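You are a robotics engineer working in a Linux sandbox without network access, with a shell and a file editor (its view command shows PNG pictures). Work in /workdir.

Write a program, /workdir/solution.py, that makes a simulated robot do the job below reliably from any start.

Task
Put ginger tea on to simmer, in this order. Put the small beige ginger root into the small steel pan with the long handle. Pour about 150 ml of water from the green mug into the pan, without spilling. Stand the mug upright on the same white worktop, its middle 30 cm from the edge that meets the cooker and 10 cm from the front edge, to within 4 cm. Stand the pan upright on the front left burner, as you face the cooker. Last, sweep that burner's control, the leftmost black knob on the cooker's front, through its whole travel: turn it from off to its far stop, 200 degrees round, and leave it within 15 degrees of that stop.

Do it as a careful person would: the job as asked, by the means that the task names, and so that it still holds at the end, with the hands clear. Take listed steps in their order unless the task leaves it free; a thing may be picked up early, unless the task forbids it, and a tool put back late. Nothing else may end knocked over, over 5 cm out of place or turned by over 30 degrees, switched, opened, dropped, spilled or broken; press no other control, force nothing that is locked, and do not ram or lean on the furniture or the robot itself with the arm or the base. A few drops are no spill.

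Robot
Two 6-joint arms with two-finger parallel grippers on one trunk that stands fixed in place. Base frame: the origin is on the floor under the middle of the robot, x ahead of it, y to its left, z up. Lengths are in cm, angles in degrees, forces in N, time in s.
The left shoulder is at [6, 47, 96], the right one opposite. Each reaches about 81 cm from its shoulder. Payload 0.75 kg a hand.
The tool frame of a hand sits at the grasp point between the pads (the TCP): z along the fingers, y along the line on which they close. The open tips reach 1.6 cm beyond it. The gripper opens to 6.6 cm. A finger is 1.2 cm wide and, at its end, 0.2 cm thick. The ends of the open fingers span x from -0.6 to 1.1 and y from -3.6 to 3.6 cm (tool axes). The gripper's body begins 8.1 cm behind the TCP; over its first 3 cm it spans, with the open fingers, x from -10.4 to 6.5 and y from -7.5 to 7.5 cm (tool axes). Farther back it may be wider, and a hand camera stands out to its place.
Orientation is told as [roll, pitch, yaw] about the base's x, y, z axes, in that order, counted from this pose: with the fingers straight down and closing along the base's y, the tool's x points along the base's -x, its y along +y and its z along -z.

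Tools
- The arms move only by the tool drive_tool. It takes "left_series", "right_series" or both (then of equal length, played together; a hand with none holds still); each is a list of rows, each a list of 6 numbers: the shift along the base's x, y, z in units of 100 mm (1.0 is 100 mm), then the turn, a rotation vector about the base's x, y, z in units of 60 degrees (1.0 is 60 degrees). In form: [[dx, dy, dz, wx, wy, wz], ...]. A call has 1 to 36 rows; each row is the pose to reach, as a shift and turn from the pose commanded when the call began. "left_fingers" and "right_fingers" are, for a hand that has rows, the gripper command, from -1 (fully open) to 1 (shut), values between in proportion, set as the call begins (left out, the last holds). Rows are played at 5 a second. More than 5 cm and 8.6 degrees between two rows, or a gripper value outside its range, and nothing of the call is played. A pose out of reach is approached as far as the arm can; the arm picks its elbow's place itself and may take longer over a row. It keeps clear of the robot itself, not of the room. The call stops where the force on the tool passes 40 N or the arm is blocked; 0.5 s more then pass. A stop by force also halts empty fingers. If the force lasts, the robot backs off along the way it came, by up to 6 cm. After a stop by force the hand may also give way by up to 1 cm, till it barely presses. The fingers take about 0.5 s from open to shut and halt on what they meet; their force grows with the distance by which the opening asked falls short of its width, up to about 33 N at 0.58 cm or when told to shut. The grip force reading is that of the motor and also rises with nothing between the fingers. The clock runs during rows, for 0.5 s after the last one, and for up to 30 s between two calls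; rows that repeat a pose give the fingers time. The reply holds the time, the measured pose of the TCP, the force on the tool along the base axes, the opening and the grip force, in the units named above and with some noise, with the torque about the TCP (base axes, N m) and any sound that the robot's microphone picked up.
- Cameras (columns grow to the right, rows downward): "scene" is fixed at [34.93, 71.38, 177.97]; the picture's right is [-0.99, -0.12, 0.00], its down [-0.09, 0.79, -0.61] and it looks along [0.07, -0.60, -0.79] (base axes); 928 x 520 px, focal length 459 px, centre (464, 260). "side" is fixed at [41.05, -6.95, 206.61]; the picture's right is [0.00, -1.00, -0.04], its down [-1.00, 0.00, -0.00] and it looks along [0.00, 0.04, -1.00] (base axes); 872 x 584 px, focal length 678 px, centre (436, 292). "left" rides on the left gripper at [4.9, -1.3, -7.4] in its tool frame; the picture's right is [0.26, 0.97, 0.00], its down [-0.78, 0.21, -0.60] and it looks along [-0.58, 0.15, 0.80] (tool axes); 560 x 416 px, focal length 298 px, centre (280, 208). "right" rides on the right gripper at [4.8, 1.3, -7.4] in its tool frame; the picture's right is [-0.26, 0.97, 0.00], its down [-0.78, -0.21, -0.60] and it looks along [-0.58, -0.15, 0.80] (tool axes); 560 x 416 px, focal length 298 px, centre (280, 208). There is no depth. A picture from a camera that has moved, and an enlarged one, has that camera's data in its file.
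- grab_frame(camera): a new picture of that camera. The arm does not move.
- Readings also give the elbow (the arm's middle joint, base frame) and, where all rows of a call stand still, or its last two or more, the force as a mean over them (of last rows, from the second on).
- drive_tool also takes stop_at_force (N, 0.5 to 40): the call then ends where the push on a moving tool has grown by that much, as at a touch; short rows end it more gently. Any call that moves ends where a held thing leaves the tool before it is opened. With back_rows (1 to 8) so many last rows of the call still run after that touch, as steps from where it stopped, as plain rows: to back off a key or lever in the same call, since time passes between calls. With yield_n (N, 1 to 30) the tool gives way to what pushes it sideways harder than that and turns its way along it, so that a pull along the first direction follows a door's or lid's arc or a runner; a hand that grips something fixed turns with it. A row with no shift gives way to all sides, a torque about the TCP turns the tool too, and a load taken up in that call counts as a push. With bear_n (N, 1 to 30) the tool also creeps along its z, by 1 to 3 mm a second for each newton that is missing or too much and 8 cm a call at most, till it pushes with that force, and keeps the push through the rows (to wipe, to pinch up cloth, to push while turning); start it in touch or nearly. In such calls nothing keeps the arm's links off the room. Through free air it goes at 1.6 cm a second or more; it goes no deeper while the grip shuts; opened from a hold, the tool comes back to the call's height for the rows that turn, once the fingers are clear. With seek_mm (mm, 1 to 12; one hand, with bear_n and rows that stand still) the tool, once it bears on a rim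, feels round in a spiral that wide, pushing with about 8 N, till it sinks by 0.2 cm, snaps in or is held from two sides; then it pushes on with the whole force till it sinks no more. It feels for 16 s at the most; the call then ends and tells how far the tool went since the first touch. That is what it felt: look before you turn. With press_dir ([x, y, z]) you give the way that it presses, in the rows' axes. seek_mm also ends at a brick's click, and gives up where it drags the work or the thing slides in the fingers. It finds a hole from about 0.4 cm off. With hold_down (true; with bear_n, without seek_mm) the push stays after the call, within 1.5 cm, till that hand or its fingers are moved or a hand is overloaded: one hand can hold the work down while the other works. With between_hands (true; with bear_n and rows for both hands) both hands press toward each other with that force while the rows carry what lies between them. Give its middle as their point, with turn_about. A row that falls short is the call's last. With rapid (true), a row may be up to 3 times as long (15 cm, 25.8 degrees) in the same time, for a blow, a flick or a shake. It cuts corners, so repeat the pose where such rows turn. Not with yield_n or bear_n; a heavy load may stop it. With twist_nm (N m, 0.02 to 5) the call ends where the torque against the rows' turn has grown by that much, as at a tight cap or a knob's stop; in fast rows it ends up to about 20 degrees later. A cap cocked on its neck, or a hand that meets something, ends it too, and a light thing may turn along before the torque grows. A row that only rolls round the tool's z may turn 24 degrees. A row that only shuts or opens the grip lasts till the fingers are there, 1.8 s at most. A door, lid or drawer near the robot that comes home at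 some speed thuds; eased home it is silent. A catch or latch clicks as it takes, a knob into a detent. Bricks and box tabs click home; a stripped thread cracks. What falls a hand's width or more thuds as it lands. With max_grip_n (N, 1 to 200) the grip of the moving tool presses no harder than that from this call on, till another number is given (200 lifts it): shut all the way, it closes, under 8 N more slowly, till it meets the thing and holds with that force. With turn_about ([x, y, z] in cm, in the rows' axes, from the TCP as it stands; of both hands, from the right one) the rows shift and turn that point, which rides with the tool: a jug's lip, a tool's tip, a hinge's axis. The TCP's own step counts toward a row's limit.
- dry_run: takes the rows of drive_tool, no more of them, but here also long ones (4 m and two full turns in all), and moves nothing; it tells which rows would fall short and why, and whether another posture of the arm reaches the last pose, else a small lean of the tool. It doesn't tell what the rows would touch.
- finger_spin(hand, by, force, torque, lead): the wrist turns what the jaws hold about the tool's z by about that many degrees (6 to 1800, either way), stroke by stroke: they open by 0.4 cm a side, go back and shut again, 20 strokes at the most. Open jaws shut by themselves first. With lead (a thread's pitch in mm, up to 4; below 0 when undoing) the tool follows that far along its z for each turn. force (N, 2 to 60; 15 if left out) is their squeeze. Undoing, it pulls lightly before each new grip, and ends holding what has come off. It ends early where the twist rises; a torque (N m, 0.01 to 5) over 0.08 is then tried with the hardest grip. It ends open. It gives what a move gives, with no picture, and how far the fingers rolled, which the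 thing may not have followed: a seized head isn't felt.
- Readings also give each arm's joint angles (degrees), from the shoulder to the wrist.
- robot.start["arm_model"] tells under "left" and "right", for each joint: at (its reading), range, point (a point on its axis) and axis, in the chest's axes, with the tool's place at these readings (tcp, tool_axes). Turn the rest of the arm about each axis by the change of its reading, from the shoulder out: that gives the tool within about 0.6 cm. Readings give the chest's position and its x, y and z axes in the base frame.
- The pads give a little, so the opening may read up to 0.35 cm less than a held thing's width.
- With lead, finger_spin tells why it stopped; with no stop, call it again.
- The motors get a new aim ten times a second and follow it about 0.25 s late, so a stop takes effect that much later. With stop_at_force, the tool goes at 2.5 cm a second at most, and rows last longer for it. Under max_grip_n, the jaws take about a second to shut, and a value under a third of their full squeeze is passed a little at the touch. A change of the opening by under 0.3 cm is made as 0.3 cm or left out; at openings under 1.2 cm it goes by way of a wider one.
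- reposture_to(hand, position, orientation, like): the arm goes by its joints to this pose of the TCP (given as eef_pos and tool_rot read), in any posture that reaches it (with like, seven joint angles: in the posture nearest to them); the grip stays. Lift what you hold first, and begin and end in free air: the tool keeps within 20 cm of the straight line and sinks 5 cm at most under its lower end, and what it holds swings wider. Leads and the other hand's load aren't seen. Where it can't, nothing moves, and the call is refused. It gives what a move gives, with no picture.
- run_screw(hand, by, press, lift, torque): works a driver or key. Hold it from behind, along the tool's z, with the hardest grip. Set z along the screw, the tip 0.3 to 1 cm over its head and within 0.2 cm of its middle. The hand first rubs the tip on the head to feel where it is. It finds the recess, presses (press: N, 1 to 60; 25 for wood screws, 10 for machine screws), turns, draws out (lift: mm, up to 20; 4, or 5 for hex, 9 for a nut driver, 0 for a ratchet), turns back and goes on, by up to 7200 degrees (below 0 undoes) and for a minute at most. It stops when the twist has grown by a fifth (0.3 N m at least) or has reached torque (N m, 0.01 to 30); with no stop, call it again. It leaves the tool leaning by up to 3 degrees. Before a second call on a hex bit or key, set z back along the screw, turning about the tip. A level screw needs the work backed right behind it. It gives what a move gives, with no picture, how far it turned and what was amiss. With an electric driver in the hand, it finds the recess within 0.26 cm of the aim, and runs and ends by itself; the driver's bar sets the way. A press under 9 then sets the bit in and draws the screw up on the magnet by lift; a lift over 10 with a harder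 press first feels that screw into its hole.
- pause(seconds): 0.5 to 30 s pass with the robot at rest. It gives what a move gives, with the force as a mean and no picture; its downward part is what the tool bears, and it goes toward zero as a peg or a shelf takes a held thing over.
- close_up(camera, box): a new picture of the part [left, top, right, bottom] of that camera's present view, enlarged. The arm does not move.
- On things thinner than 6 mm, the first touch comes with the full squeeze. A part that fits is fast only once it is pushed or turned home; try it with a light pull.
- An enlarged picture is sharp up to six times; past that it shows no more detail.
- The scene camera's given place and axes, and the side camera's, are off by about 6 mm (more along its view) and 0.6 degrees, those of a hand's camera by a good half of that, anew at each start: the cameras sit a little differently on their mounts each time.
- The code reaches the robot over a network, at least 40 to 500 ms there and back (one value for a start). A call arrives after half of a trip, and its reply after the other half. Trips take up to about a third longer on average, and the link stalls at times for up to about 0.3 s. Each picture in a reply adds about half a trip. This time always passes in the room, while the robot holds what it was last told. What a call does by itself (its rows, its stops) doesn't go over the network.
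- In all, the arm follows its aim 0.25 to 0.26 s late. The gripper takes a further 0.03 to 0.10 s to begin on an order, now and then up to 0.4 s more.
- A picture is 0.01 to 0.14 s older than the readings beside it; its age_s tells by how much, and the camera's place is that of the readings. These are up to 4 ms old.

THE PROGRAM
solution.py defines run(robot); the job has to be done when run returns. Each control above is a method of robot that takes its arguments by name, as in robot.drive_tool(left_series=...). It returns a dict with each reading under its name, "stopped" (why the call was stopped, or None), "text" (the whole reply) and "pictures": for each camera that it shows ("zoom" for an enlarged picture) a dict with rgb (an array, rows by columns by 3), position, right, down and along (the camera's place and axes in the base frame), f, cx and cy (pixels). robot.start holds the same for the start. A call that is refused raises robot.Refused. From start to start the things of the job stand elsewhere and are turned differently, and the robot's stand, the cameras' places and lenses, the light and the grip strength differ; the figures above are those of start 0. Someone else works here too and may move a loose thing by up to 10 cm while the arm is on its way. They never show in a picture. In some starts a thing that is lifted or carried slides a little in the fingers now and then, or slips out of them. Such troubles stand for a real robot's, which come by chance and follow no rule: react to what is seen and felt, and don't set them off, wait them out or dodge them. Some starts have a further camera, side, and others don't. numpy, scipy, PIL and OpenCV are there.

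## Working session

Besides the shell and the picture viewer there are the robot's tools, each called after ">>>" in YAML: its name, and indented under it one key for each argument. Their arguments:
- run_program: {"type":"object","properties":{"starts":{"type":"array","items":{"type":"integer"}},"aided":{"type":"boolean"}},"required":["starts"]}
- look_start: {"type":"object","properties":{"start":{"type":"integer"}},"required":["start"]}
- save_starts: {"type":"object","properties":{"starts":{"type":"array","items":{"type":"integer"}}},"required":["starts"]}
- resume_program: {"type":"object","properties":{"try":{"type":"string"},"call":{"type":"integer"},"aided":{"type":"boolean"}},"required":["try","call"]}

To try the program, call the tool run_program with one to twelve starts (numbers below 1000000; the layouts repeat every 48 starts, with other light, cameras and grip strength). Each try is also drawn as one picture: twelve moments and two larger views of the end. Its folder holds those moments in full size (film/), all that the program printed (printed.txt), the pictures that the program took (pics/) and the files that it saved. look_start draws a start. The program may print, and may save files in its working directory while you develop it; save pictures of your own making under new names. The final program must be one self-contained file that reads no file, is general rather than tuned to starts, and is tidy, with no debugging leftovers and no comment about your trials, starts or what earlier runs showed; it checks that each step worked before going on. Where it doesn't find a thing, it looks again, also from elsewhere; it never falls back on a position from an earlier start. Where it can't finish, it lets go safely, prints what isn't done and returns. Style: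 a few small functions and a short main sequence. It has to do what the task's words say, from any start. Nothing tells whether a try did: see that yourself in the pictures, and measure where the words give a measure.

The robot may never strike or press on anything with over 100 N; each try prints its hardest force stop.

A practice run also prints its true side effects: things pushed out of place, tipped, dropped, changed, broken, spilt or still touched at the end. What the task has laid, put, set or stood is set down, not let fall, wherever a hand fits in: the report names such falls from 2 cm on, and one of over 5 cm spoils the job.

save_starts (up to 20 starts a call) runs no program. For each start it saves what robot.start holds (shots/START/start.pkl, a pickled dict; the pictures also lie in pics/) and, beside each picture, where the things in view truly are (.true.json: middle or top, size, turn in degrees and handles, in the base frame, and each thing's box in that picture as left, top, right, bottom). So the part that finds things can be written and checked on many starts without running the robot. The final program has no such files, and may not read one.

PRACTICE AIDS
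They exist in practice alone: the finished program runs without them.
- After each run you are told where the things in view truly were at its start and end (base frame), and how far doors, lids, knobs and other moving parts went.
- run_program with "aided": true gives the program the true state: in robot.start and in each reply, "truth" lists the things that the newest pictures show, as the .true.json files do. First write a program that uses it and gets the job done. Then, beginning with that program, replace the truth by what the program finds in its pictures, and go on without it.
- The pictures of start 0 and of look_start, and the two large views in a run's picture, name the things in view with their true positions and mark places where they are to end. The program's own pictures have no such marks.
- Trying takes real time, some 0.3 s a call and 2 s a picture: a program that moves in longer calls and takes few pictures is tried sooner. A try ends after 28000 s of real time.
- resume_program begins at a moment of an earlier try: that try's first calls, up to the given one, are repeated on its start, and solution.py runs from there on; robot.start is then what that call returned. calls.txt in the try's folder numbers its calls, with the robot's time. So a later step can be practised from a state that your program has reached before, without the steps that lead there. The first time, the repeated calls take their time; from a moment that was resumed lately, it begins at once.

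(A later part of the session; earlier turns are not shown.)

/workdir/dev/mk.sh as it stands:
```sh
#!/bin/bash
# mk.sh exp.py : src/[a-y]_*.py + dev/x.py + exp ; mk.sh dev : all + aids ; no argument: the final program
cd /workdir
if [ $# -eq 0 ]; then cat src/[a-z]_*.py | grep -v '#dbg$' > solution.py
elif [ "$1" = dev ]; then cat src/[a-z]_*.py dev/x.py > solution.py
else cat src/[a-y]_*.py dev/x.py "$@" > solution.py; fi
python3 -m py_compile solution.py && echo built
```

View /workdir/runs/112_start6/film.png

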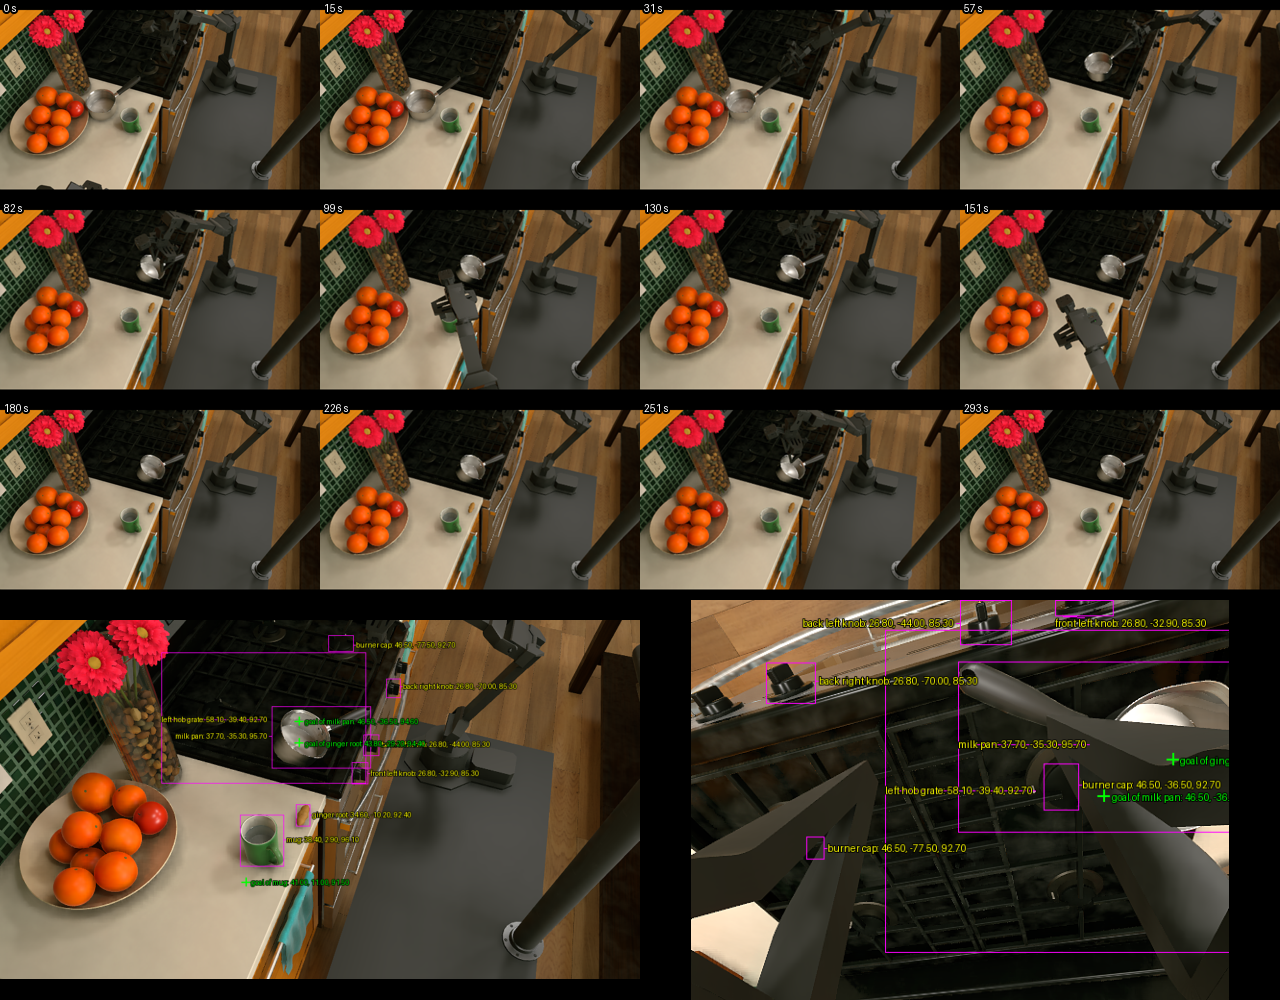

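```bash
cd /workdir && dev/mk.sh && python3 dev/lint.py; cp solution.py dev/final_v8.py; rm -rf dev/src_v8; cp -r src dev/src_v8; wc -l solution.py; grep -n "dbg\|LOG\|START" solution.py
```

```text
built
1490 lines
1490 solution.py
```

>>> run_program:
  starts: [43200,43202,43206,43209,43212,43221,43222,43224,43225,43233,43243,43244]

```text
start 43200: the program ran to its end; ended at 426 s after 247 calls; force stops 0; side effects: ginger root was let fall 3 cm into its place; picture: runs/113_start43200/film.png
truly, at the start (base frame, cm): ginger root middle [43.6, 0.8, 92.4], turned -80.0 degrees; milk pan middle [61.9, 1.9, 96.3], turned -125.0 degrees; mug middle [48.4, 12.9, 96.1], turned 150.0 degrees; left worktop top [54.0, 23.0, 91.4], turned -90.0 degrees; front left ring top [56.5, -26.5, 94.6], turned -90.0 degrees; front left knob middle [36.8, -22.9, 85.3], turned to 0.0 degrees (shut 0.0, open 200.0); back right knob middle [36.8, -60.0, 85.3], turned to 0.0 degrees (shut 0.0, open 200.0); back left knob middle [36.8, -34.0, 85.3], turned to 0.0 degrees (shut 0.0, open 200.0); front right knob middle [36.8, -71.1, 85.3], turned to 0.0 degrees (shut 0.0, open 200.0); burner cap middle [56.5, -67.5, 92.7], turned -90.0 degrees; burner cap middle [56.5, -26.5, 92.7], turned -90.0 degrees
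truly, at the end (base frame, cm): ginger root middle [56.2, -25.6, 96.1], turned -34.0 degrees; milk pan middle [51.4, -31.6, 99.5], turned -125.0 degrees; mug middle [51.0, 21.4, 96.1], turned 160.0 degrees; left worktop top [54.0, 23.0, 91.4], turned -90.0 degrees; front left ring top [56.5, -26.5, 94.6], turned -90.0 degrees; front left knob middle [36.8, -22.9, 85.3], turned to 200.0 degrees (shut 0.0, open 200.0); back right knob middle [36.8, -60.0, 85.3], turned to 0.0 degrees (shut 0.0, open 200.0); back left knob middle [36.8, -34.0, 85.3], turned to 0.0 degrees (shut 0.0, open 200.0); front right knob middle [36.8, -71.1, 85.3], turned to 0.0 degrees (shut 0.0, open 200.0); burner cap middle [56.5, -67.5, 92.7], turned -90.0 degrees; burner cap middle [56.5, -26.5, 92.7], turned -90.0 degrees
truly, parts that move: front left knob turns from 0 (shut) to 200 (open) degrees: 0 at the start, 0 to 200 on the way, 200 at the end; back right knob turns from 0 (shut) to 200 (open) degrees: 0 at the start, 0 to 0 on the way, 0 at the end; back left knob turns from 0 (shut) to 200 (open) degrees: 0 at the start, 0 to 0 on the way, 0 at the end; front right knob turns from 0 (shut) to 200 (open) degrees: 0 at the start, 0 to 0 on the way, 0 at the end; utensil drawer slides from 0 (shut) to 400 (open) mm: 0 at the start, 0 to 0 on the way, 0 at the end; oven door turns from 0 (shut) to 88 (open) degrees: -0 at the start, -0 to -0 on the way, -0 at the end
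Done.

start 43202: the program ran to its end; ended at 385 s after 250 calls; force stops 0; side effects: none; picture: runs/113_start43202/film.png
truly, at the start (base frame, cm): ginger root middle [38.5, -6.6, 92.4], turned 97.0 degrees; milk pan middle [56.9, -3.2, 96.3], turned -125.0 degrees; mug middle [43.5, 7.9, 96.1], turned 150.0 degrees; left worktop top [49.0, 18.0, 91.4], turned -90.0 degrees; front left ring top [51.5, -31.5, 94.6], turned -90.0 degrees; front left knob middle [31.8, -27.9, 85.3], turned to 0.0 degrees (shut 0.0, open 200.0); burner cap middle [51.5, -31.5, 92.7], turned -90.0 degrees; back left knob middle [31.8, -39.0, 85.3], turned to 0.0 degrees (shut 0.0, open 200.0)
truly, at the end (base frame, cm): ginger root middle [51.3, -31.2, 96.1], turned 129.0 degrees; milk pan middle [46.7, -37.8, 99.5], turned -126.0 degrees; mug middle [46.1, 17.1, 96.1], turned 151.0 degrees; left worktop top [49.0, 18.0, 91.4], turned -90.0 degrees; front left ring top [51.5, -31.5, 94.6], turned -90.0 degrees; front left knob middle [31.8, -27.9, 85.3], turned to 200.0 degrees (shut 0.0, open 200.0); back left knob middle [31.8, -39.0, 85.3], turned to 0.0 degrees (shut 0.0, open 200.0); back right knob middle [31.8, -65.0, 85.3], turned to 0.0 degrees (shut 0.0, open 200.0); burner cap middle [51.5, -31.5, 92.7], turned -90.0 degrees; burner cap middle [51.5, -72.5, 92.7], turned -90.0 degrees; front right knob middle [31.8, -76.1, 85.3], turned to 0.0 degrees (shut 0.0, open 200.0); left hob grate middle [63.1, -34.4, 92.7], turned -90.0 degrees
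truly, parts that move: front left knob turns from 0 (shut) to 200 (open) degrees: 0 at the start, 0 to 200 on the way, 200 at the end; back left knob turns from 0 (shut) to 200 (open) degrees: 0 at the start, 0 to 0 on the way, 0 at the end; back right knob turns from 0 (shut) to 200 (open) degrees: 0 at the start, 0 to 0 on the way, 0 at the end; front right knob turns from 0 (shut) to 200 (open) degrees: 0 at the start, 0 to 0 on the way, 0 at the end; utensil drawer slides from 0 (shut) to 400 (open) mm: 0 at the start, 0 to 0 on the way, 0 at the end; oven door turns from 0 (shut) to 88 (open) degrees: -0 at the start, -0 to -0 on the way, -0 at the end
Done.

start 43206: the program ran to its end; ended at 400 s after 245 calls; force stops 0; side effects: none; picture: runs/113_start43206/film.png
truly, at the start (base frame, cm): ginger root middle [34.6, -10.2, 92.4], turned 92.0 degrees; milk pan middle [51.9, -8.2, 96.3], turned -125.0 degrees; mug middle [38.4, 2.9, 96.1], turned 150.0 degrees; left worktop top [44.0, 13.0, 91.4], turned -90.0 degrees; front left ring top [46.5, -36.5, 94.6], turned -90.0 degrees; front left knob middle [26.8, -32.9, 85.3], turned to 0.0 degrees (shut 0.0, open 200.0); burner cap middle [46.5, -36.5, 92.7], turned -90.0 degrees; pink gerbera middle [71.2, -11.4, 115.6], turned -90.0 degrees; back left knob middle [26.8, -44.0, 85.3], turned to 0.0 degrees (shut 0.0, open 200.0)
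truly, at the end (base frame, cm): ginger root middle [45.3, -36.0, 96.1], turned 126.0 degrees; milk pan middle [41.5, -42.4, 99.5], turned -125.0 degrees; mug middle [40.9, 13.6, 96.1], turned 130.0 degrees; left worktop top [44.0, 13.0, 91.4], turned -90.0 degrees; front left ring top [46.5, -36.5, 94.6], turned -90.0 degrees; front left knob middle [26.8, -32.9, 85.3], turned to 200.0 degrees (shut 0.0, open 200.0); back left knob middle [26.8, -44.0, 85.3], turned to 0.0 degrees (shut 0.0, open 200.0); burner cap middle [46.5, -36.5, 92.7], turned -90.0 degrees; left hob grate middle [58.1, -39.4, 92.7], turned -90.0 degrees; back right knob middle [26.8, -70.0, 85.3], turned to 0.0 degrees (shut 0.0, open 200.0); burner cap middle [46.5, -77.5, 92.7], turned -90.0 degrees
truly, parts that move: front left knob turns from 0 (shut) to 200 (open) degrees: 0 at the start, 0 to 200 on the way, 200 at the end; back left knob turns from 0 (shut) to 200 (open) degrees: 0 at the start, 0 to 0 on the way, 0 at the end; back right knob turns from 0 (shut) to 200 (open) degrees: 0 at the start, 0 to 0 on the way, 0 at the end; utensil drawer slides from 0 (shut) to 400 (open) mm: 0 at the start, 0 to 0 on the way, 0 at the end; front right knob turns from 0 (shut) to 200 (open) degrees: 0 at the start, 0 to 0 on the way, 0 at the end; oven door turns from 0 (shut) to 88 (open) degrees: -0 at the start, -0 to -0 on the way, -0 at the end
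Done.

start 43209: the program ran to its end; ended at 434 s after 226 calls; force stops 0; side effects: ginger root was let fall 3 cm into its place; picture: runs/113_start43209/film.png
truly, at the start (base frame, cm): ginger root middle [34.2, -9.9, 92.4], turned -83.0 degrees; milk pan middle [51.9, -8.1, 96.3], turned -125.0 degrees; mug middle [38.4, 2.9, 96.1], turned 150.0 degrees; left worktop top [44.0, 13.0, 91.4], turned -90.0 degrees; front left ring top [46.5, -36.5, 94.6], turned -90.0 degrees; front left knob middle [26.8, -32.9, 85.3], turned to 0.0 degrees (shut 0.0, open 200.0); burner cap middle [46.5, -36.5, 92.7], turned -90.0 degrees; pink gerbera middle [71.2, -11.4, 115.6], turned -90.0 degrees; back left knob middle [26.8, -44.0, 85.3], turned to 0.0 degrees (shut 0.0, open 200.0); left hob grate middle [58.2, -39.4, 92.7], turned -90.0 degrees
truly, at the end (base frame, cm): ginger root middle [45.3, -34.9, 96.1], turned -37.0 degrees; milk pan middle [41.1, -40.8, 99.5], turned -121.0 degrees; mug middle [39.7, 10.5, 96.1], turned 163.0 degrees; left worktop top [44.0, 13.0, 91.4], turned -90.0 degrees; front left ring top [46.5, -36.5, 94.6], turned -90.0 degrees; front left knob middle [26.8, -32.9, 85.3], turned to 200.0 degrees (shut 0.0, open 200.0); back left knob middle [26.8, -44.0, 85.3], turned to 0.0 degrees (shut 0.0, open 200.0); burner cap middle [46.5, -36.5, 92.7], turned -90.0 degrees; left hob grate middle [58.2, -39.3, 92.7], turned -90.0 degrees; back right knob middle [26.8, -70.0, 85.3], turned to 0.0 degrees (shut 0.0, open 200.0); burner cap middle [46.5, -77.5, 92.7], turned -90.0 degrees
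truly, parts that move: front left knob turns from 0 (shut) to 200 (open) degrees: 0 at the start, 0 to 200 on the way, 200 at the end; back left knob turns from 0 (shut) to 200 (open) degrees: 0 at the start, 0 to 0 on the way, 0 at the end; back right knob turns from 0 (shut) to 200 (open) degrees: 0 at the start, 0 to 0 on the way, 0 at the end; utensil drawer slides from 0 (shut) to 400 (open) mm: 0 at the start, 0 to 0 on the way, 0 at the end; front right knob turns from 0 (shut) to 200 (open) degrees: 0 at the start, 0 to 0 on the way, 0 at the end; oven door turns from 0 (shut) to 88 (open) degrees: -0 at the start, -0 to -0 on the way, -0 at the end
Done.

start 43212: the program ran to its end; ended at 403 s after 227 calls; force stops 0; side effects: none; picture: runs/113_start43212/film.png
truly, at the start (base frame, cm): ginger root middle [33.8, 6.8, 92.4], turned 82.0 degrees; milk pan middle [51.9, 11.9, 96.3], turned -125.0 degrees; mug middle [38.4, 22.9, 96.1], turned 150.0 degrees; left worktop top [44.0, 33.0, 91.4], turned -90.0 degrees; front left ring top [46.5, -16.5, 94.6], turned -90.0 degrees; front left knob middle [26.8, -12.9, 85.3], turned to 0.0 degrees (shut 0.0, open 200.0); burner cap middle [46.5, -57.5, 92.7], turned -90.0 degrees; back right knob middle [26.8, -50.0, 85.3], turned to 0.0 degrees (shut 0.0, open 200.0); front right knob middle [26.8, -61.1, 85.3], turned to 0.0 degrees (shut 0.0, open 200.0); right hob grate middle [58.2, -54.6, 92.7], turned -90.0 degrees; back left knob middle [26.8, -24.0, 85.3], turned to 0.0 degrees (shut 0.0, open 200.0); burner cap middle [46.5, -16.5, 92.7], turned -90.0 degrees; left hob grate middle [58.2, -19.4, 92.7], turned -90.0 degrees; pink gerbera middle [71.2, 8.6, 115.6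], turned -90.0 degrees; apple middle [65.5, 25.2, 97.5], turned -104.0 degrees
truly, at the end (base frame, cm): ginger root middle [46.7, -15.5, 96.1], turned 148.0 degrees; milk pan middle [42.2, -22.1, 99.5], turned -125.0 degrees; mug middle [39.9, 30.2, 96.1], turned 160.0 degrees; left worktop top [44.0, 33.0, 91.4], turned -90.0 degrees; front left ring top [46.5, -16.5, 94.6], turned -90.0 degrees; front left knob middle [26.8, -12.9, 85.3], turned to 200.0 degrees (shut 0.0, open 200.0); back right knob middle [26.8, -50.0, 85.3], turned to 0.0 degrees (shut 0.0, open 200.0); burner cap middle [46.5, -57.5, 92.7], turned -90.0 degrees; front right knob middle [26.8, -61.1, 85.3], turned to 0.0 degrees (shut 0.0, open 200.0); right hob grate middle [58.2, -54.6, 92.7], turned -90.0 degrees; back left knob middle [26.8, -24.0, 85.3], turned to 0.0 degrees (shut 0.0, open 200.0); orange middle [64.9, 39.8, 98.0], turned -54.0 degrees; burner cap middle [46.5, -16.5, 92.7], turned -90.0 degrees
truly, parts that move: front left knob turns from 0 (shut) to 200 (open) degrees: 0 at the start, 0 to 200 on the way, 200 at the end; back right knob turns from 0 (shut) to 200 (open) degrees: 0 at the start, 0 to 0 on the way, 0 at the end; front right knob turns from 0 (shut) to 200 (open) degrees: 0 at the start, 0 to 0 on the way, 0 at the end; back left knob turns from 0 (shut) to 200 (open) degrees: 0 at the start, 0 to 0 on the way, 0 at the end; utensil drawer slides from 0 (shut) to 400 (open) mm: 0 at the start, 0 to 0 on the way, 0 at the end; oven door turns from 0 (shut) to 88 (open) degrees: -0 at the start, -0 to -0 on the way, -0 at the end
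Done.

start 43221: the program ran to its end; ended at 495 s after 254 calls; force stops 0; side effects: none; picture: runs/113_start43221/film.png
truly, at the start (base frame, cm): ginger root middle [38.3, 11.3, 92.4], turned -90.0 degrees; milk pan middle [56.9, 16.9, 96.3], turned -125.0 degrees; mug middle [43.4, 27.9, 96.1], turned 150.0 degrees; left worktop top [49.0, 38.0, 91.4], turned -90.0 degrees; front left ring top [51.5, -11.5, 94.6], turned -90.0 degrees; front left knob middle [31.8, -7.9, 85.3], turned to 0.0 degrees (shut 0.0, open 200.0); back right knob middle [31.8, -45.0, 85.3], turned to 0.0 degrees (shut 0.0, open 200.0); front right knob middle [31.8, -56.1, 85.3], turned to 0.0 degrees (shut 0.0, open 200.0); burner cap middle [51.5, -52.5, 92.7], turned -90.0 degrees; right hob grate middle [63.2, -49.6, 92.7], turned -90.0 degrees; back left knob middle [31.8, -19.0, 85.3], turned to 0.0 degrees (shut 0.0, open 200.0)
truly, at the end (base frame, cm): ginger root middle [51.8, -9.9, 96.2], turned -25.0 degrees; milk pan middle [47.0, -17.6, 99.5], turned -125.0 degrees; mug middle [45.2, 36.6, 96.1], turned 150.0 degrees; left worktop top [49.0, 38.0, 91.4], turned -90.0 degrees; front left ring top [51.5, -11.5, 94.6], turned -90.0 degrees; front left knob middle [31.8, -7.9, 85.3], turned to 200.0 degrees (shut 0.0, open 200.0); back right knob middle [31.8, -45.0, 85.3], turned to 0.0 degrees (shut 0.0, open 200.0); front right knob middle [31.8, -56.1, 85.3], turned to 0.0 degrees (shut 0.0, open 200.0); burner cap middle [51.5, -52.5, 92.7], turned -90.0 degrees; right hob grate middle [63.2, -49.6, 92.7], turned -90.0 degrees; back left knob middle [31.8, -19.0, 85.3], turned to 0.0 degrees (shut 0.0, open 200.0)
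truly, parts that move: front left knob turns from 0 (shut) to 200 (open) degrees: 0 at the start, 0 to 200 on the way, 200 at the end; back right knob turns from 0 (shut) to 200 (open) degrees: 0 at the start, 0 to 0 on the way, 0 at the end; front right knob turns from 0 (shut) to 200 (open) degrees: 0 at the start, 0 to 0 on the way, 0 at the end; back left knob turns from 0 (shut) to 200 (open) degrees: 0 at the start, 0 to 0 on the way, 0 at the end; utensil drawer slides from 0 (shut) to 400 (open) mm: 0 at the start, 0 to 0 on the way, 0 at the end; oven door turns from 0 (shut) to 88 (open) degrees: -0 at the start, -0 to -0 on the way, -0 at the end
Done.

start 43222: the program ran to its end; ended at 475 s after 239 calls; force stops 0; side effects: ginger root was let fall 3 cm into its place; picture: runs/113_start43222/film.png
truly, at the start (base frame, cm): ginger root middle [43.7, 1.2, 92.4], turned -77.0 degrees; milk pan middle [61.9, 1.9, 96.3], turned -125.0 degrees; mug middle [48.4, 12.9, 96.1], turned 150.0 degrees; left worktop top [54.0, 23.0, 91.4], turned -90.0 degrees; front left ring top [56.5, -26.5, 94.6], turned -90.0 degrees; front left knob middle [36.8, -22.9, 85.3], turned to 0.0 degrees (shut 0.0, open 200.0); back right knob middle [36.8, -60.0, 85.3], turned to 0.0 degrees (shut 0.0, open 200.0); back left knob middle [36.8, -34.0, 85.3], turned to 0.0 degrees (shut 0.0, open 200.0); front right knob middle [36.8, -71.1, 85.3], turned to 0.0 degrees (shut 0.0, open 200.0); burner cap middle [56.5, -67.5, 92.7], turned -90.0 degrees; burner cap middle [56.5, -26.5, 92.7], turned -90.0 degrees
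truly, at the end (base frame, cm): ginger root middle [57.9, -24.5, 96.1], turned -34.0 degrees; milk pan middle [51.5, -32.0, 99.5], turned -125.0 degrees; mug middle [50.6, 21.0, 96.1], turned 161.0 degrees; left worktop top [54.0, 23.0, 91.4], turned -90.0 degrees; front left ring top [56.5, -26.5, 94.6], turned -90.0 degrees; front left knob middle [36.8, -22.9, 85.3], turned to 200.0 degrees (shut 0.0, open 200.0); back right knob middle [36.8, -60.0, 85.3], turned to 0.0 degrees (shut 0.0, open 200.0); back left knob middle [36.8, -34.0, 85.3], turned to 0.0 degrees (shut 0.0, open 200.0); front right knob middle [36.8, -71.1, 85.3], turned to 0.0 degrees (shut 0.0, open 200.0); burner cap middle [56.5, -67.5, 92.7], turned -90.0 degrees; burner cap middle [56.5, -26.5, 92.7], turned -90.0 degrees
truly, parts that move: front left knob turns from 0 (shut) to 200 (open) degrees: 0 at the start, 0 to 200 on the way, 200 at the end; back right knob turns from 0 (shut) to 200 (open) degrees: 0 at the start, 0 to 0 on the way, 0 at the end; back left knob turns from 0 (shut) to 200 (open) degrees: 0 at the start, 0 to 0 on the way, 0 at the end; front right knob turns from 0 (shut) to 200 (open) degrees: 0 at the start, 0 to 0 on the way, 0 at the end; utensil drawer slides from 0 (shut) to 400 (open) mm: 0 at the start, 0 to 0 on the way, 0 at the end; oven door turns from 0 (shut) to 88 (open) degrees: -0 at the start, -0 to -0 on the way, -0 at the end
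Done.

start 43224: the program ran to its end; ended at 391 s after 226 calls; force stops 0; side effects: none; picture: runs/113_start43224/film.png
truly, at the start (base frame, cm): ginger root middle [33.2, -3.3, 92.4], turned -86.0 degrees; milk pan middle [51.9, 1.9, 96.3], turned -125.0 degrees; mug middle [38.4, 12.9, 96.1], turned 150.0 degrees; left worktop top [44.0, 23.0, 91.4], turned -90.0 degrees; front left ring top [46.5, -26.5, 94.6], turned -90.0 degrees; front left knob middle [26.8, -22.9, 85.3], turned to 0.0 degrees (shut 0.0, open 200.0); back left knob middle [26.8, -34.0, 85.3], turned to 0.0 degrees (shut 0.0, open 200.0); back right knob middle [26.8, -60.0, 85.3], turned to 0.0 degrees (shut 0.0, open 200.0); burner cap middle [46.5, -26.5, 92.7], turned -90.0 degrees; burner cap middle [46.5, -67.5, 92.7], turned -90.0 degrees; left hob grate middle [58.2, -29.4, 92.7], turned -90.0 degrees; right hob grate middle [58.2, -64.6, 92.7], turned -90.0 degrees; front right knob middle [26.8, -71.1, 85.3], turned to 0.0 degrees (shut 0.0, open 200.0)
truly, at the end (base frame, cm): ginger root middle [46.4, -25.6, 96.1], turned -43.0 degrees; milk pan middle [42.0, -32.5, 99.5], turned -125.0 degrees; mug middle [40.8, 21.4, 96.1], turned 151.0 degrees; left worktop top [44.0, 23.0, 91.4], turned -90.0 degrees; front left ring top [46.5, -26.5, 94.6], turned -90.0 degrees; front left knob middle [26.8, -22.9, 85.3], turned to 200.0 degrees (shut 0.0, open 200.0); back left knob middle [26.8, -34.0, 85.3], turned to 0.0 degrees (shut 0.0, open 200.0); back right knob middle [26.8, -60.0, 85.3], turned to 0.0 degrees (shut 0.0, open 200.0); burner cap middle [46.5, -26.5, 92.7], turned -90.0 degrees; burner cap middle [46.5, -67.5, 92.7],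 turned -90.0 degrees; front right knob middle [26.8, -71.1, 85.3], turned to 0.0 degrees (shut 0.0, open 200.0); left hob grate middle [58.2, -29.3, 92.7], turned -90.0 degrees; right hob grate middle [58.2, -64.6, 92.7], turned -90.0 degrees
truly, parts that move: front left knob turns from 0 (shut) to 200 (open) degrees: 0 at the start, 0 to 200 on the way, 200 at the end; back left knob turns from 0 (shut) to 200 (open) degrees: 0 at the start, 0 to 0 on the way, 0 at the end; back right knob turns from 0 (shut) to 200 (open) degrees: 0 at the start, 0 to 0 on the way, 0 at the end; front right knob turns from 0 (shut) to 200 (open) degrees: 0 at the start, 0 to 0 on the way, 0 at the end; utensil drawer slides from 0 (shut) to 400 (open) mm: 0 at the start, 0 to 0 on the way, 0 at the end; oven door turns from 0 (shut) to 88 (open) degrees: -0 at the start, -0 to -0 on the way, -0 at the end
Done.

start 43225: the program ran to its end; ended at 381 s after 224 calls; force stops 0; side effects: ginger root was let fall 3 cm into its place; picture: runs/113_start43225/film.png
truly, at the start (base frame, cm): ginger root middle [43.6, 1.6, 92.4], turned -80.0 degrees; milk pan middle [61.9, 1.9, 96.3], turned -125.0 degrees; mug middle [48.4, 12.9, 96.1], turned 150.0 degrees; left worktop top [54.0, 23.0, 91.4], turned -90.0 degrees; front left ring top [56.5, -26.5, 94.6], turned -90.0 degrees; front left knob middle [36.8, -22.9, 85.3], turned to 0.0 degrees (shut 0.0, open 200.0); back left knob middle [36.8, -34.0, 85.3], turned to 0.0 degrees (shut 0.0, open 200.0); back right knob middle [36.8, -60.0, 85.3], turned to 0.0 degrees (shut 0.0, open 200.0); front right knob middle [36.8, -71.1, 85.3], turned to 0.0 degrees (shut 0.0, open 200.0); burner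 cap middle [56.5, -26.5, 92.7], turned -90.0 degrees; burner cap middle [56.5, -67.5, 92.7], turned -90.0 degrees
truly, at the end (base frame, cm): ginger root middle [56.2, -27.7, 96.2], turned -41.0 degrees; milk pan middle [51.3, -33.2, 99.5], turned -129.0 degrees; mug middle [50.1, 21.2, 96.1], turned 158.0 degrees; left worktop top [54.0, 23.0, 91.4], turned -90.0 degrees; front left ring top [56.5, -26.5, 94.6], turned -90.0 degrees; front left knob middle [36.8, -22.9, 85.3], turned to 200.0 degrees (shut 0.0, open 200.0); back left knob middle [36.8, -34.0, 85.3], turned to 0.0 degrees (shut 0.0, open 200.0); back right knob middle [36.8, -60.0, 85.3], turned to 0.0 degrees (shut 0.0, open 200.0); front right knob middle [36.8, -71.1, 85.3], turned to 0.0 degrees (shut 0.0, open 200.0); burner cap middle [56.5, -26.5, 92.7], turned -90.0 degrees; burner cap middle [56.5, -67.5, 92.7], turned -90.0 degrees
truly, parts that move: front left knob turns from 0 (shut) to 200 (open) degrees: 0 at the start, 0 to 200 on the way, 200 at the end; back left knob turns from 0 (shut) to 200 (open) degrees: 0 at the start, 0 to 0 on the way, 0 at the end; back right knob turns from 0 (shut) to 200 (open) degrees: 0 at the start, 0 to 0 on the way, 0 at the end; front right knob turns from 0 (shut) to 200 (open) degrees: 0 at the start, 0 to 0 on the way, 0 at the end; utensil drawer slides from 0 (shut) to 400 (open) mm: 0 at the start, 0 to 0 on the way, 0 at the end; oven door turns from 0 (shut) to 88 (open) degrees: -0 at the start, -0 to -0 on the way, -0 at the end
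Done.

start 43233: the program ran to its end; ended at 360 s after 235 calls; force stops 0; side effects: none; picture: runs/113_start43233/film.png
truly, at the start (base frame, cm): ginger root middle [32.8, 9.2, 92.4], turned 88.0 degrees; milk pan middle [51.9, 11.9, 96.3], turned -125.0 degrees; mug middle [38.4, 22.9, 96.1], turned 150.0 degrees; left worktop top [44.0, 33.0, 91.4], turned -90.0 degrees; front left ring top [46.5, -16.5, 94.6], turned -90.0 degrees; front left knob middle [26.8, -12.9, 85.3], turned to 0.0 degrees (shut 0.0, open 200.0); burner cap middle [46.5, -57.5, 92.7], turned -90.0 degrees; back right knob middle [26.8, -50.0, 85.3], turned to 0.0 degrees (shut 0.0, open 200.0); front right knob middle [26.8, -61.1, 85.3], turned to 0.0 degrees (shut 0.0, open 200.0); right hob grate middle [58.2, -54.6, 92.7], turned -90.0 degrees; back left knob middle [26.8, -24.0, 85.3], turned to 0.0 degrees (shut 0.0, open 200.0); pink gerbera middle [71.2, 8.6, 115.6], turned -90.0 degrees; burner cap middle [46.5, -16.5, 92.7], turned -90.0 degrees; pink gerbera middle [71.4, 13.8, 115.3], turned -90.0 degrees; apple middle [65.5, 25.2, 97.5], turned -104.0 degrees; left hob grate middle [58.2, -19.4, 92.7], turned -90.0 degrees
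truly, at the end (base frame, cm): ginger root middle [46.5, -17.1, 96.1], turned 145.0 degrees; milk pan middle [42.0, -23.5, 99.5], turned -128.0 degrees; mug middle [39.8, 30.6, 96.1], turned 160.0 degrees; left worktop top [44.0, 33.0, 91.4], turned -90.0 degrees; front left ring top [46.5, -16.5, 94.6], turned -90.0 degrees; front left knob middle [26.8, -12.9, 85.3], turned to 200.0 degrees (shut 0.0, open 200.0); back right knob middle [26.8, -50.0, 85.3], turned to 0.0 degrees (shut 0.0, open 200.0); burner cap middle [46.5, -57.5, 92.7], turned -90.0 degrees; front right knob middle [26.8, -61.1, 85.3], turned to 0.0 degrees (shut 0.0, open 200.0); right hob grate middle [58.2, -54.6, 92.7], turned -90.0 degrees; back left knob middle [26.8, -24.0, 85.3], turned to 0.0 degrees (shut 0.0, open 200.0); orange middle [64.9, 39.8, 98.0], turned -54.0 degrees; burner cap middle [46.5, -16.5, 92.7], turned -90.0 degrees; left hob grate middle [58.2, -19.3, 92.7], turned -90.0 degrees
truly, parts that move: front left knob turns from 0 (shut) to 200 (open) degrees: 0 at the start, 0 to 200 on the way, 200 at the end; back right knob turns from 0 (shut) to 200 (open) degrees: 0 at the start, 0 to 0 on the way, 0 at the end; front right knob turns from 0 (shut) to 200 (open) degrees: 0 at the start, 0 to 0 on the way, 0 at the end; back left knob turns from 0 (shut) to 200 (open) degrees: 0 at the start, 0 to 0 on the way, 0 at the end; utensil drawer slides from 0 (shut) to 400 (open) mm: 0 at the start, 0 to 0 on the way, 0 at the end; oven door turns from 0 (shut) to 88 (open) degrees: -0 at the start, -0 to -0 on the way, -0 at the end
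Done.

start 43243: the program ran to its end; ended at 406 s after 225 calls; force stops 0; side effects: none; picture: runs/113_start43243/film.png
truly, at the start (base frame, cm): ginger root middle [33.3, 4.2, 92.4], turned -112.0 degrees; milk pan middle [51.9, 6.9, 96.3], turned -125.0 degrees; mug middle [38.4, 17.9, 96.1], turned 150.0 degrees; left worktop top [44.0, 28.0, 91.4], turned -90.0 degrees; front left ring top [46.5, -21.5, 94.6], turned -90.0 degrees; front left knob middle [26.8, -17.9, 85.3], turned to 0.0 degrees (shut 0.0, open 200.0); back right knob middle [26.8, -55.0, 85.3], turned to 0.0 degrees (shut 0.0, open 200.0); burner cap middle [46.5, -62.5, 92.7], turned -90.0 degrees; back left knob middle [26.8, -29.0, 85.3], turned to 0.0 degrees (shut 0.0, open 200.0); front right knob middle [26.8, -66.1, 85.3], turned to 0.0 degrees (shut 0.0, open 200.0); right hob grate middle [58.2, -59.6, 92.7], turned -90.0 degrees; burner cap middle [46.5, -21.5, 92.7], turned -90.0 degrees; left hob grate middle [58.2, -24.4, 92.7], turned -90.0 degrees; pink gerbera middle [71.2, 3.6, 115.6], turned -90.0 degrees; apple middle [65.5, 20.2, 97.5], turned -104.0 degrees; pink gerbera middle [71.4, 8.8, 115.3], turned -90.0 degrees
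truly, at the end (base frame, cm): ginger root middle [45.6, -20.2, 96.1], turned -36.0 degrees; milk pan middle [41.6, -27.0, 99.5], turned -127.0 degrees; mug middle [40.6, 25.9, 96.1], turned 157.0 degrees; left worktop top [44.0, 28.0, 91.4], turned -90.0 degrees; front left ring top [46.5, -21.5, 94.6], turned -90.0 degrees; front left knob middle [26.8, -17.9, 85.3], turned to 198.5 degrees (shut 0.0, open 200.0); back right knob middle [26.8, -55.0, 85.3], turned to 0.0 degrees (shut 0.0, open 200.0); burner cap middle [46.5, -62.5, 92.7], turned -90.0 degrees; back left knob middle [26.8, -29.0, 85.3], turned to 0.0 degrees (shut 0.0, open 200.0); front right knob middle [26.8, -66.1, 85.3], turned to 0.0 degrees (shut 0.0, open 200.0); right hob grate middle [58.2, -59.6, 92.7], turned -90.0 degrees; burner cap middle [46.5, -21.5, 92.7], turned -90.0 degrees; left hob grate middle [58.2, -24.3, 92.7], turned -90.0 degrees; orange middle [64.9, 34.8, 98.0], turned -54.0 degrees
truly, parts that move: front left knob turns from 0 (shut) to 200 (open) degrees: 0 at the start, 0 to 200 on the way, 198.5 at the end; back right knob turns from 0 (shut) to 200 (open) degrees: 0 at the start, 0 to 0 on the way, 0 at the end; back left knob turns from 0 (shut) to 200 (open) degrees: 0 at the start, 0 to 0 on the way, 0 at the end; front right knob turns from 0 (shut) to 200 (open) degrees: 0 at the start, 0 to 0 on the way, 0 at the end; utensil drawer slides from 0 (shut) to 400 (open) mm: 0 at the start, 0 to 0 on the way, 0 at the end; oven door turns from 0 (shut) to 88 (open) degrees: -0 at the start, -0 to -0 on the way, -0 at the end
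Done.

start 43244: the program ran to its end; ended at 396 s after 246 calls; force stops 0; side effects: none; picture: runs/113_start43244/film.png
truly, at the start (base frame, cm): ginger root middle [39.4, 4.0, 92.4], turned 102.0 degrees; milk pan middle [56.9, 11.9, 96.3], turned -125.0 degrees; mug middle [43.4, 22.9, 96.1], turned 150.0 degrees; left worktop top [49.0, 33.0, 91.4], turned -90.0 degrees; front left ring top [51.5, -16.5, 94.6], turned -90.0 degrees; front left knob middle [31.8, -12.9, 85.3], turned to 0.0 degrees (shut 0.0, open 200.0); back right knob middle [31.8, -50.0, 85.3], turned to 0.0 degrees (shut 0.0, open 200.0); burner cap middle [51.5, -57.5, 92.7], turned -90.0 degrees; front right knob middle [31.8, -61.1, 85.3], turned to 0.0 degrees (shut 0.0, open 200.0); back left knob middle [31.8, -24.0, 85.3], turned to 0.0 degrees (shut 0.0, open 200.0); right hob grate middle [63.2, -54.6, 92.7], turned -90.0 degrees; burner cap middle [51.5, -16.5, 92.7], turned -90.0 degrees
truly, at the end (base frame, cm): ginger root middle [50.9, -16.3, 96.1], turned 149.0 degrees; milk pan middle [46.7, -22.5, 99.5], turned -126.0 degrees; mug middle [45.5, 31.0, 96.1], turned 162.0 degrees; left worktop top [49.0, 33.0, 91.4], turned -90.0 degrees; front left ring top [51.5, -16.5, 94.6], turned -90.0 degrees; front left knob middle [31.8, -12.9, 85.3], turned to 200.0 degrees (shut 0.0, open 200.0); back right knob middle [31.8, -50.0, 85.3], turned to 0.0 degrees (shut 0.0, open 200.0); front right knob middle [31.8, -61.1, 85.3], turned to 0.0 degrees (shut 0.0, open 200.0); burner cap middle [51.5, -57.5, 92.7], turned -90.0 degrees; back left knob middle [31.8, -24.0, 85.3], turned to 0.0 degrees (shut 0.0, open 200.0); right hob grate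 middle [63.2, -54.6, 92.7], turned -90.0 degrees
truly, parts that move: front left knob turns from 0 (shut) to 200 (open) degrees: 0 at the start, 0 to 200 on the way, 200 at the end; back right knob turns from 0 (shut) to 200 (open) degrees: 0 at the start, 0 to 0 on the way, 0 at the end; front right knob turns from 0 (shut) to 200 (open) degrees: 0 at the start, 0 to 0 on the way, 0 at the end; back left knob turns from 0 (shut) to 200 (open) degrees: 0 at the start, 0 to 0 on the way, 0 at the end; utensil drawer slides from 0 (shut) to 400 (open) mm: 0 at the start, 0 to 0 on the way, 0 at the end; oven door turns from 0 (shut) to 88 (open) degrees: -0 at the start, -0 to -0 on the way, -0 at the end
Done.
```

```bash
cd /workdir && cat dev/t48.py dev/t53.py; OMP_NUM_THREADS=1 python3 dev/t48.py 113 && OMP_NUM_THREADS=1 python3 dev/t53.py
```

```text
# collects mug close-ups with fitted poses
import sys, glob, json, os, pickle
import numpy as np
from PIL import Image
from multiprocessing import Pool
sys.path.insert(0, 'dev')
import final_v5 as S
def load(p):
    d = json.load(open(p[:-4] + '.json')); d['rgb'] = np.array(Image.open(p).convert('RGB')); return S.View(d)
def views(item):
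    v, z = load(item['a']), load(item['b'])
    v.rotate(item['R'], v.eye); z.rotate(item['R'], z.eye)
    return v, z
def one(ab):
    a, b = ab
    v, z = load(a), load(b)
    aimed = z.rays(z.size[None] / 2.0)[0]
    R = S.squaring_turn(v, 3.0)
    at = z.eye + aimed * (S.WORKTOP_Z + 7 - z.eye[2]) / aimed[2] - 7 * S.Z
    v.rotate(R, v.eye); z.rotate(R, z.eye)
    best = S.find(v, S.MUG, np.r_[at, 150, 0, 0], S.grid((4, 4, 1.6), 0.8), True)
    if best is None: return None
    mug, score = S.fit([v, z], S.mug_model, best, [1, 1, 1, 5, 0, 0], 0.3)
    depth, plain = S.water_depth(z, mug)
    return dict(a=a, b=b, R=R, mug=mug, score=score, depth=depth, plain=plain, run=a.split('/')[1])
if __name__ == '__main__':
    jobs = []
    for r in sys.argv[1:]:
        for run in sorted(glob.glob(f'runs/{r}_*')):
            pics = sorted(glob.glob(run + '/pics/*.png'))
            jobs += [(a, b) for a, b in zip(pics, pics[1:]) if a.endswith('left.png') and b.endswith('zoom.png') and not a.endswith('000_left.png')]
    print(len(jobs))
    with Pool(os.cpu_count()) as p: out = [o for o in p.map(one, jobs) if o]
    pickle.dump(out, open('dev/mugs.pkl', 'wb')); print(len(out))
import sys, pickle
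import numpy as np
sys.path.insert(0, 'dev')
import final_v6 as S
from t48 import views
from multiprocessing import Pool
M = pickle.load(open('dev/mugs.pkl', 'rb'))
def one(m):
    v, z = views(m); x = S.water_volume(z, m['mug'])
    return np.nan if x is None or m['score'] <= 0.24 else x
if __name__ == '__main__':
    with Pool(2) as p: out = np.array(p.map(one, M))
    runs = np.array([m['run'] for m in M]); poured = []
    for r in dict.fromkeys(runs):
        g = out[runs == r]; t = g[:len(g)//3*3].reshape(-1, 3); m = np.nanmedian(t, 1); poured.append(m[0]-m[-1])
        print(r[:3], r[9:], ' | '.join(' '.join(f'{x:3.0f}' for x in tt) for tt in t), ' poured', round(m[0]-m[-1]))
    print(np.mean(poured).round(1), np.std(poured).round(1))
72
72
113 43200 203 202 198 |  50  49  48  poured 153
113 43202 204 203 203 |  55  55  54  poured 148
113 43206 206 205 203 |  63  63  64  poured 142
113 43209 209 207 205 |  62  61  59  poured 146
113 43212 197 197 196 |  49  49  49  poured 148
113 43221 202 200 199 |  50  56  50  poured 150
113 43222 209 205 204 |  52  52  51  poured 153
113 43224 204 201 201 |  55  54  53  poured 148
113 43225 205 203 202 |  54  52  50  poured 151
113 43233 198 198 197 |  48  47  45  poured 151
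113 43243 219 217 204 |  57  55  52  poured 162
113 43244 196 196 195 |  44  43  44  poured 152
150.3 4.8
```

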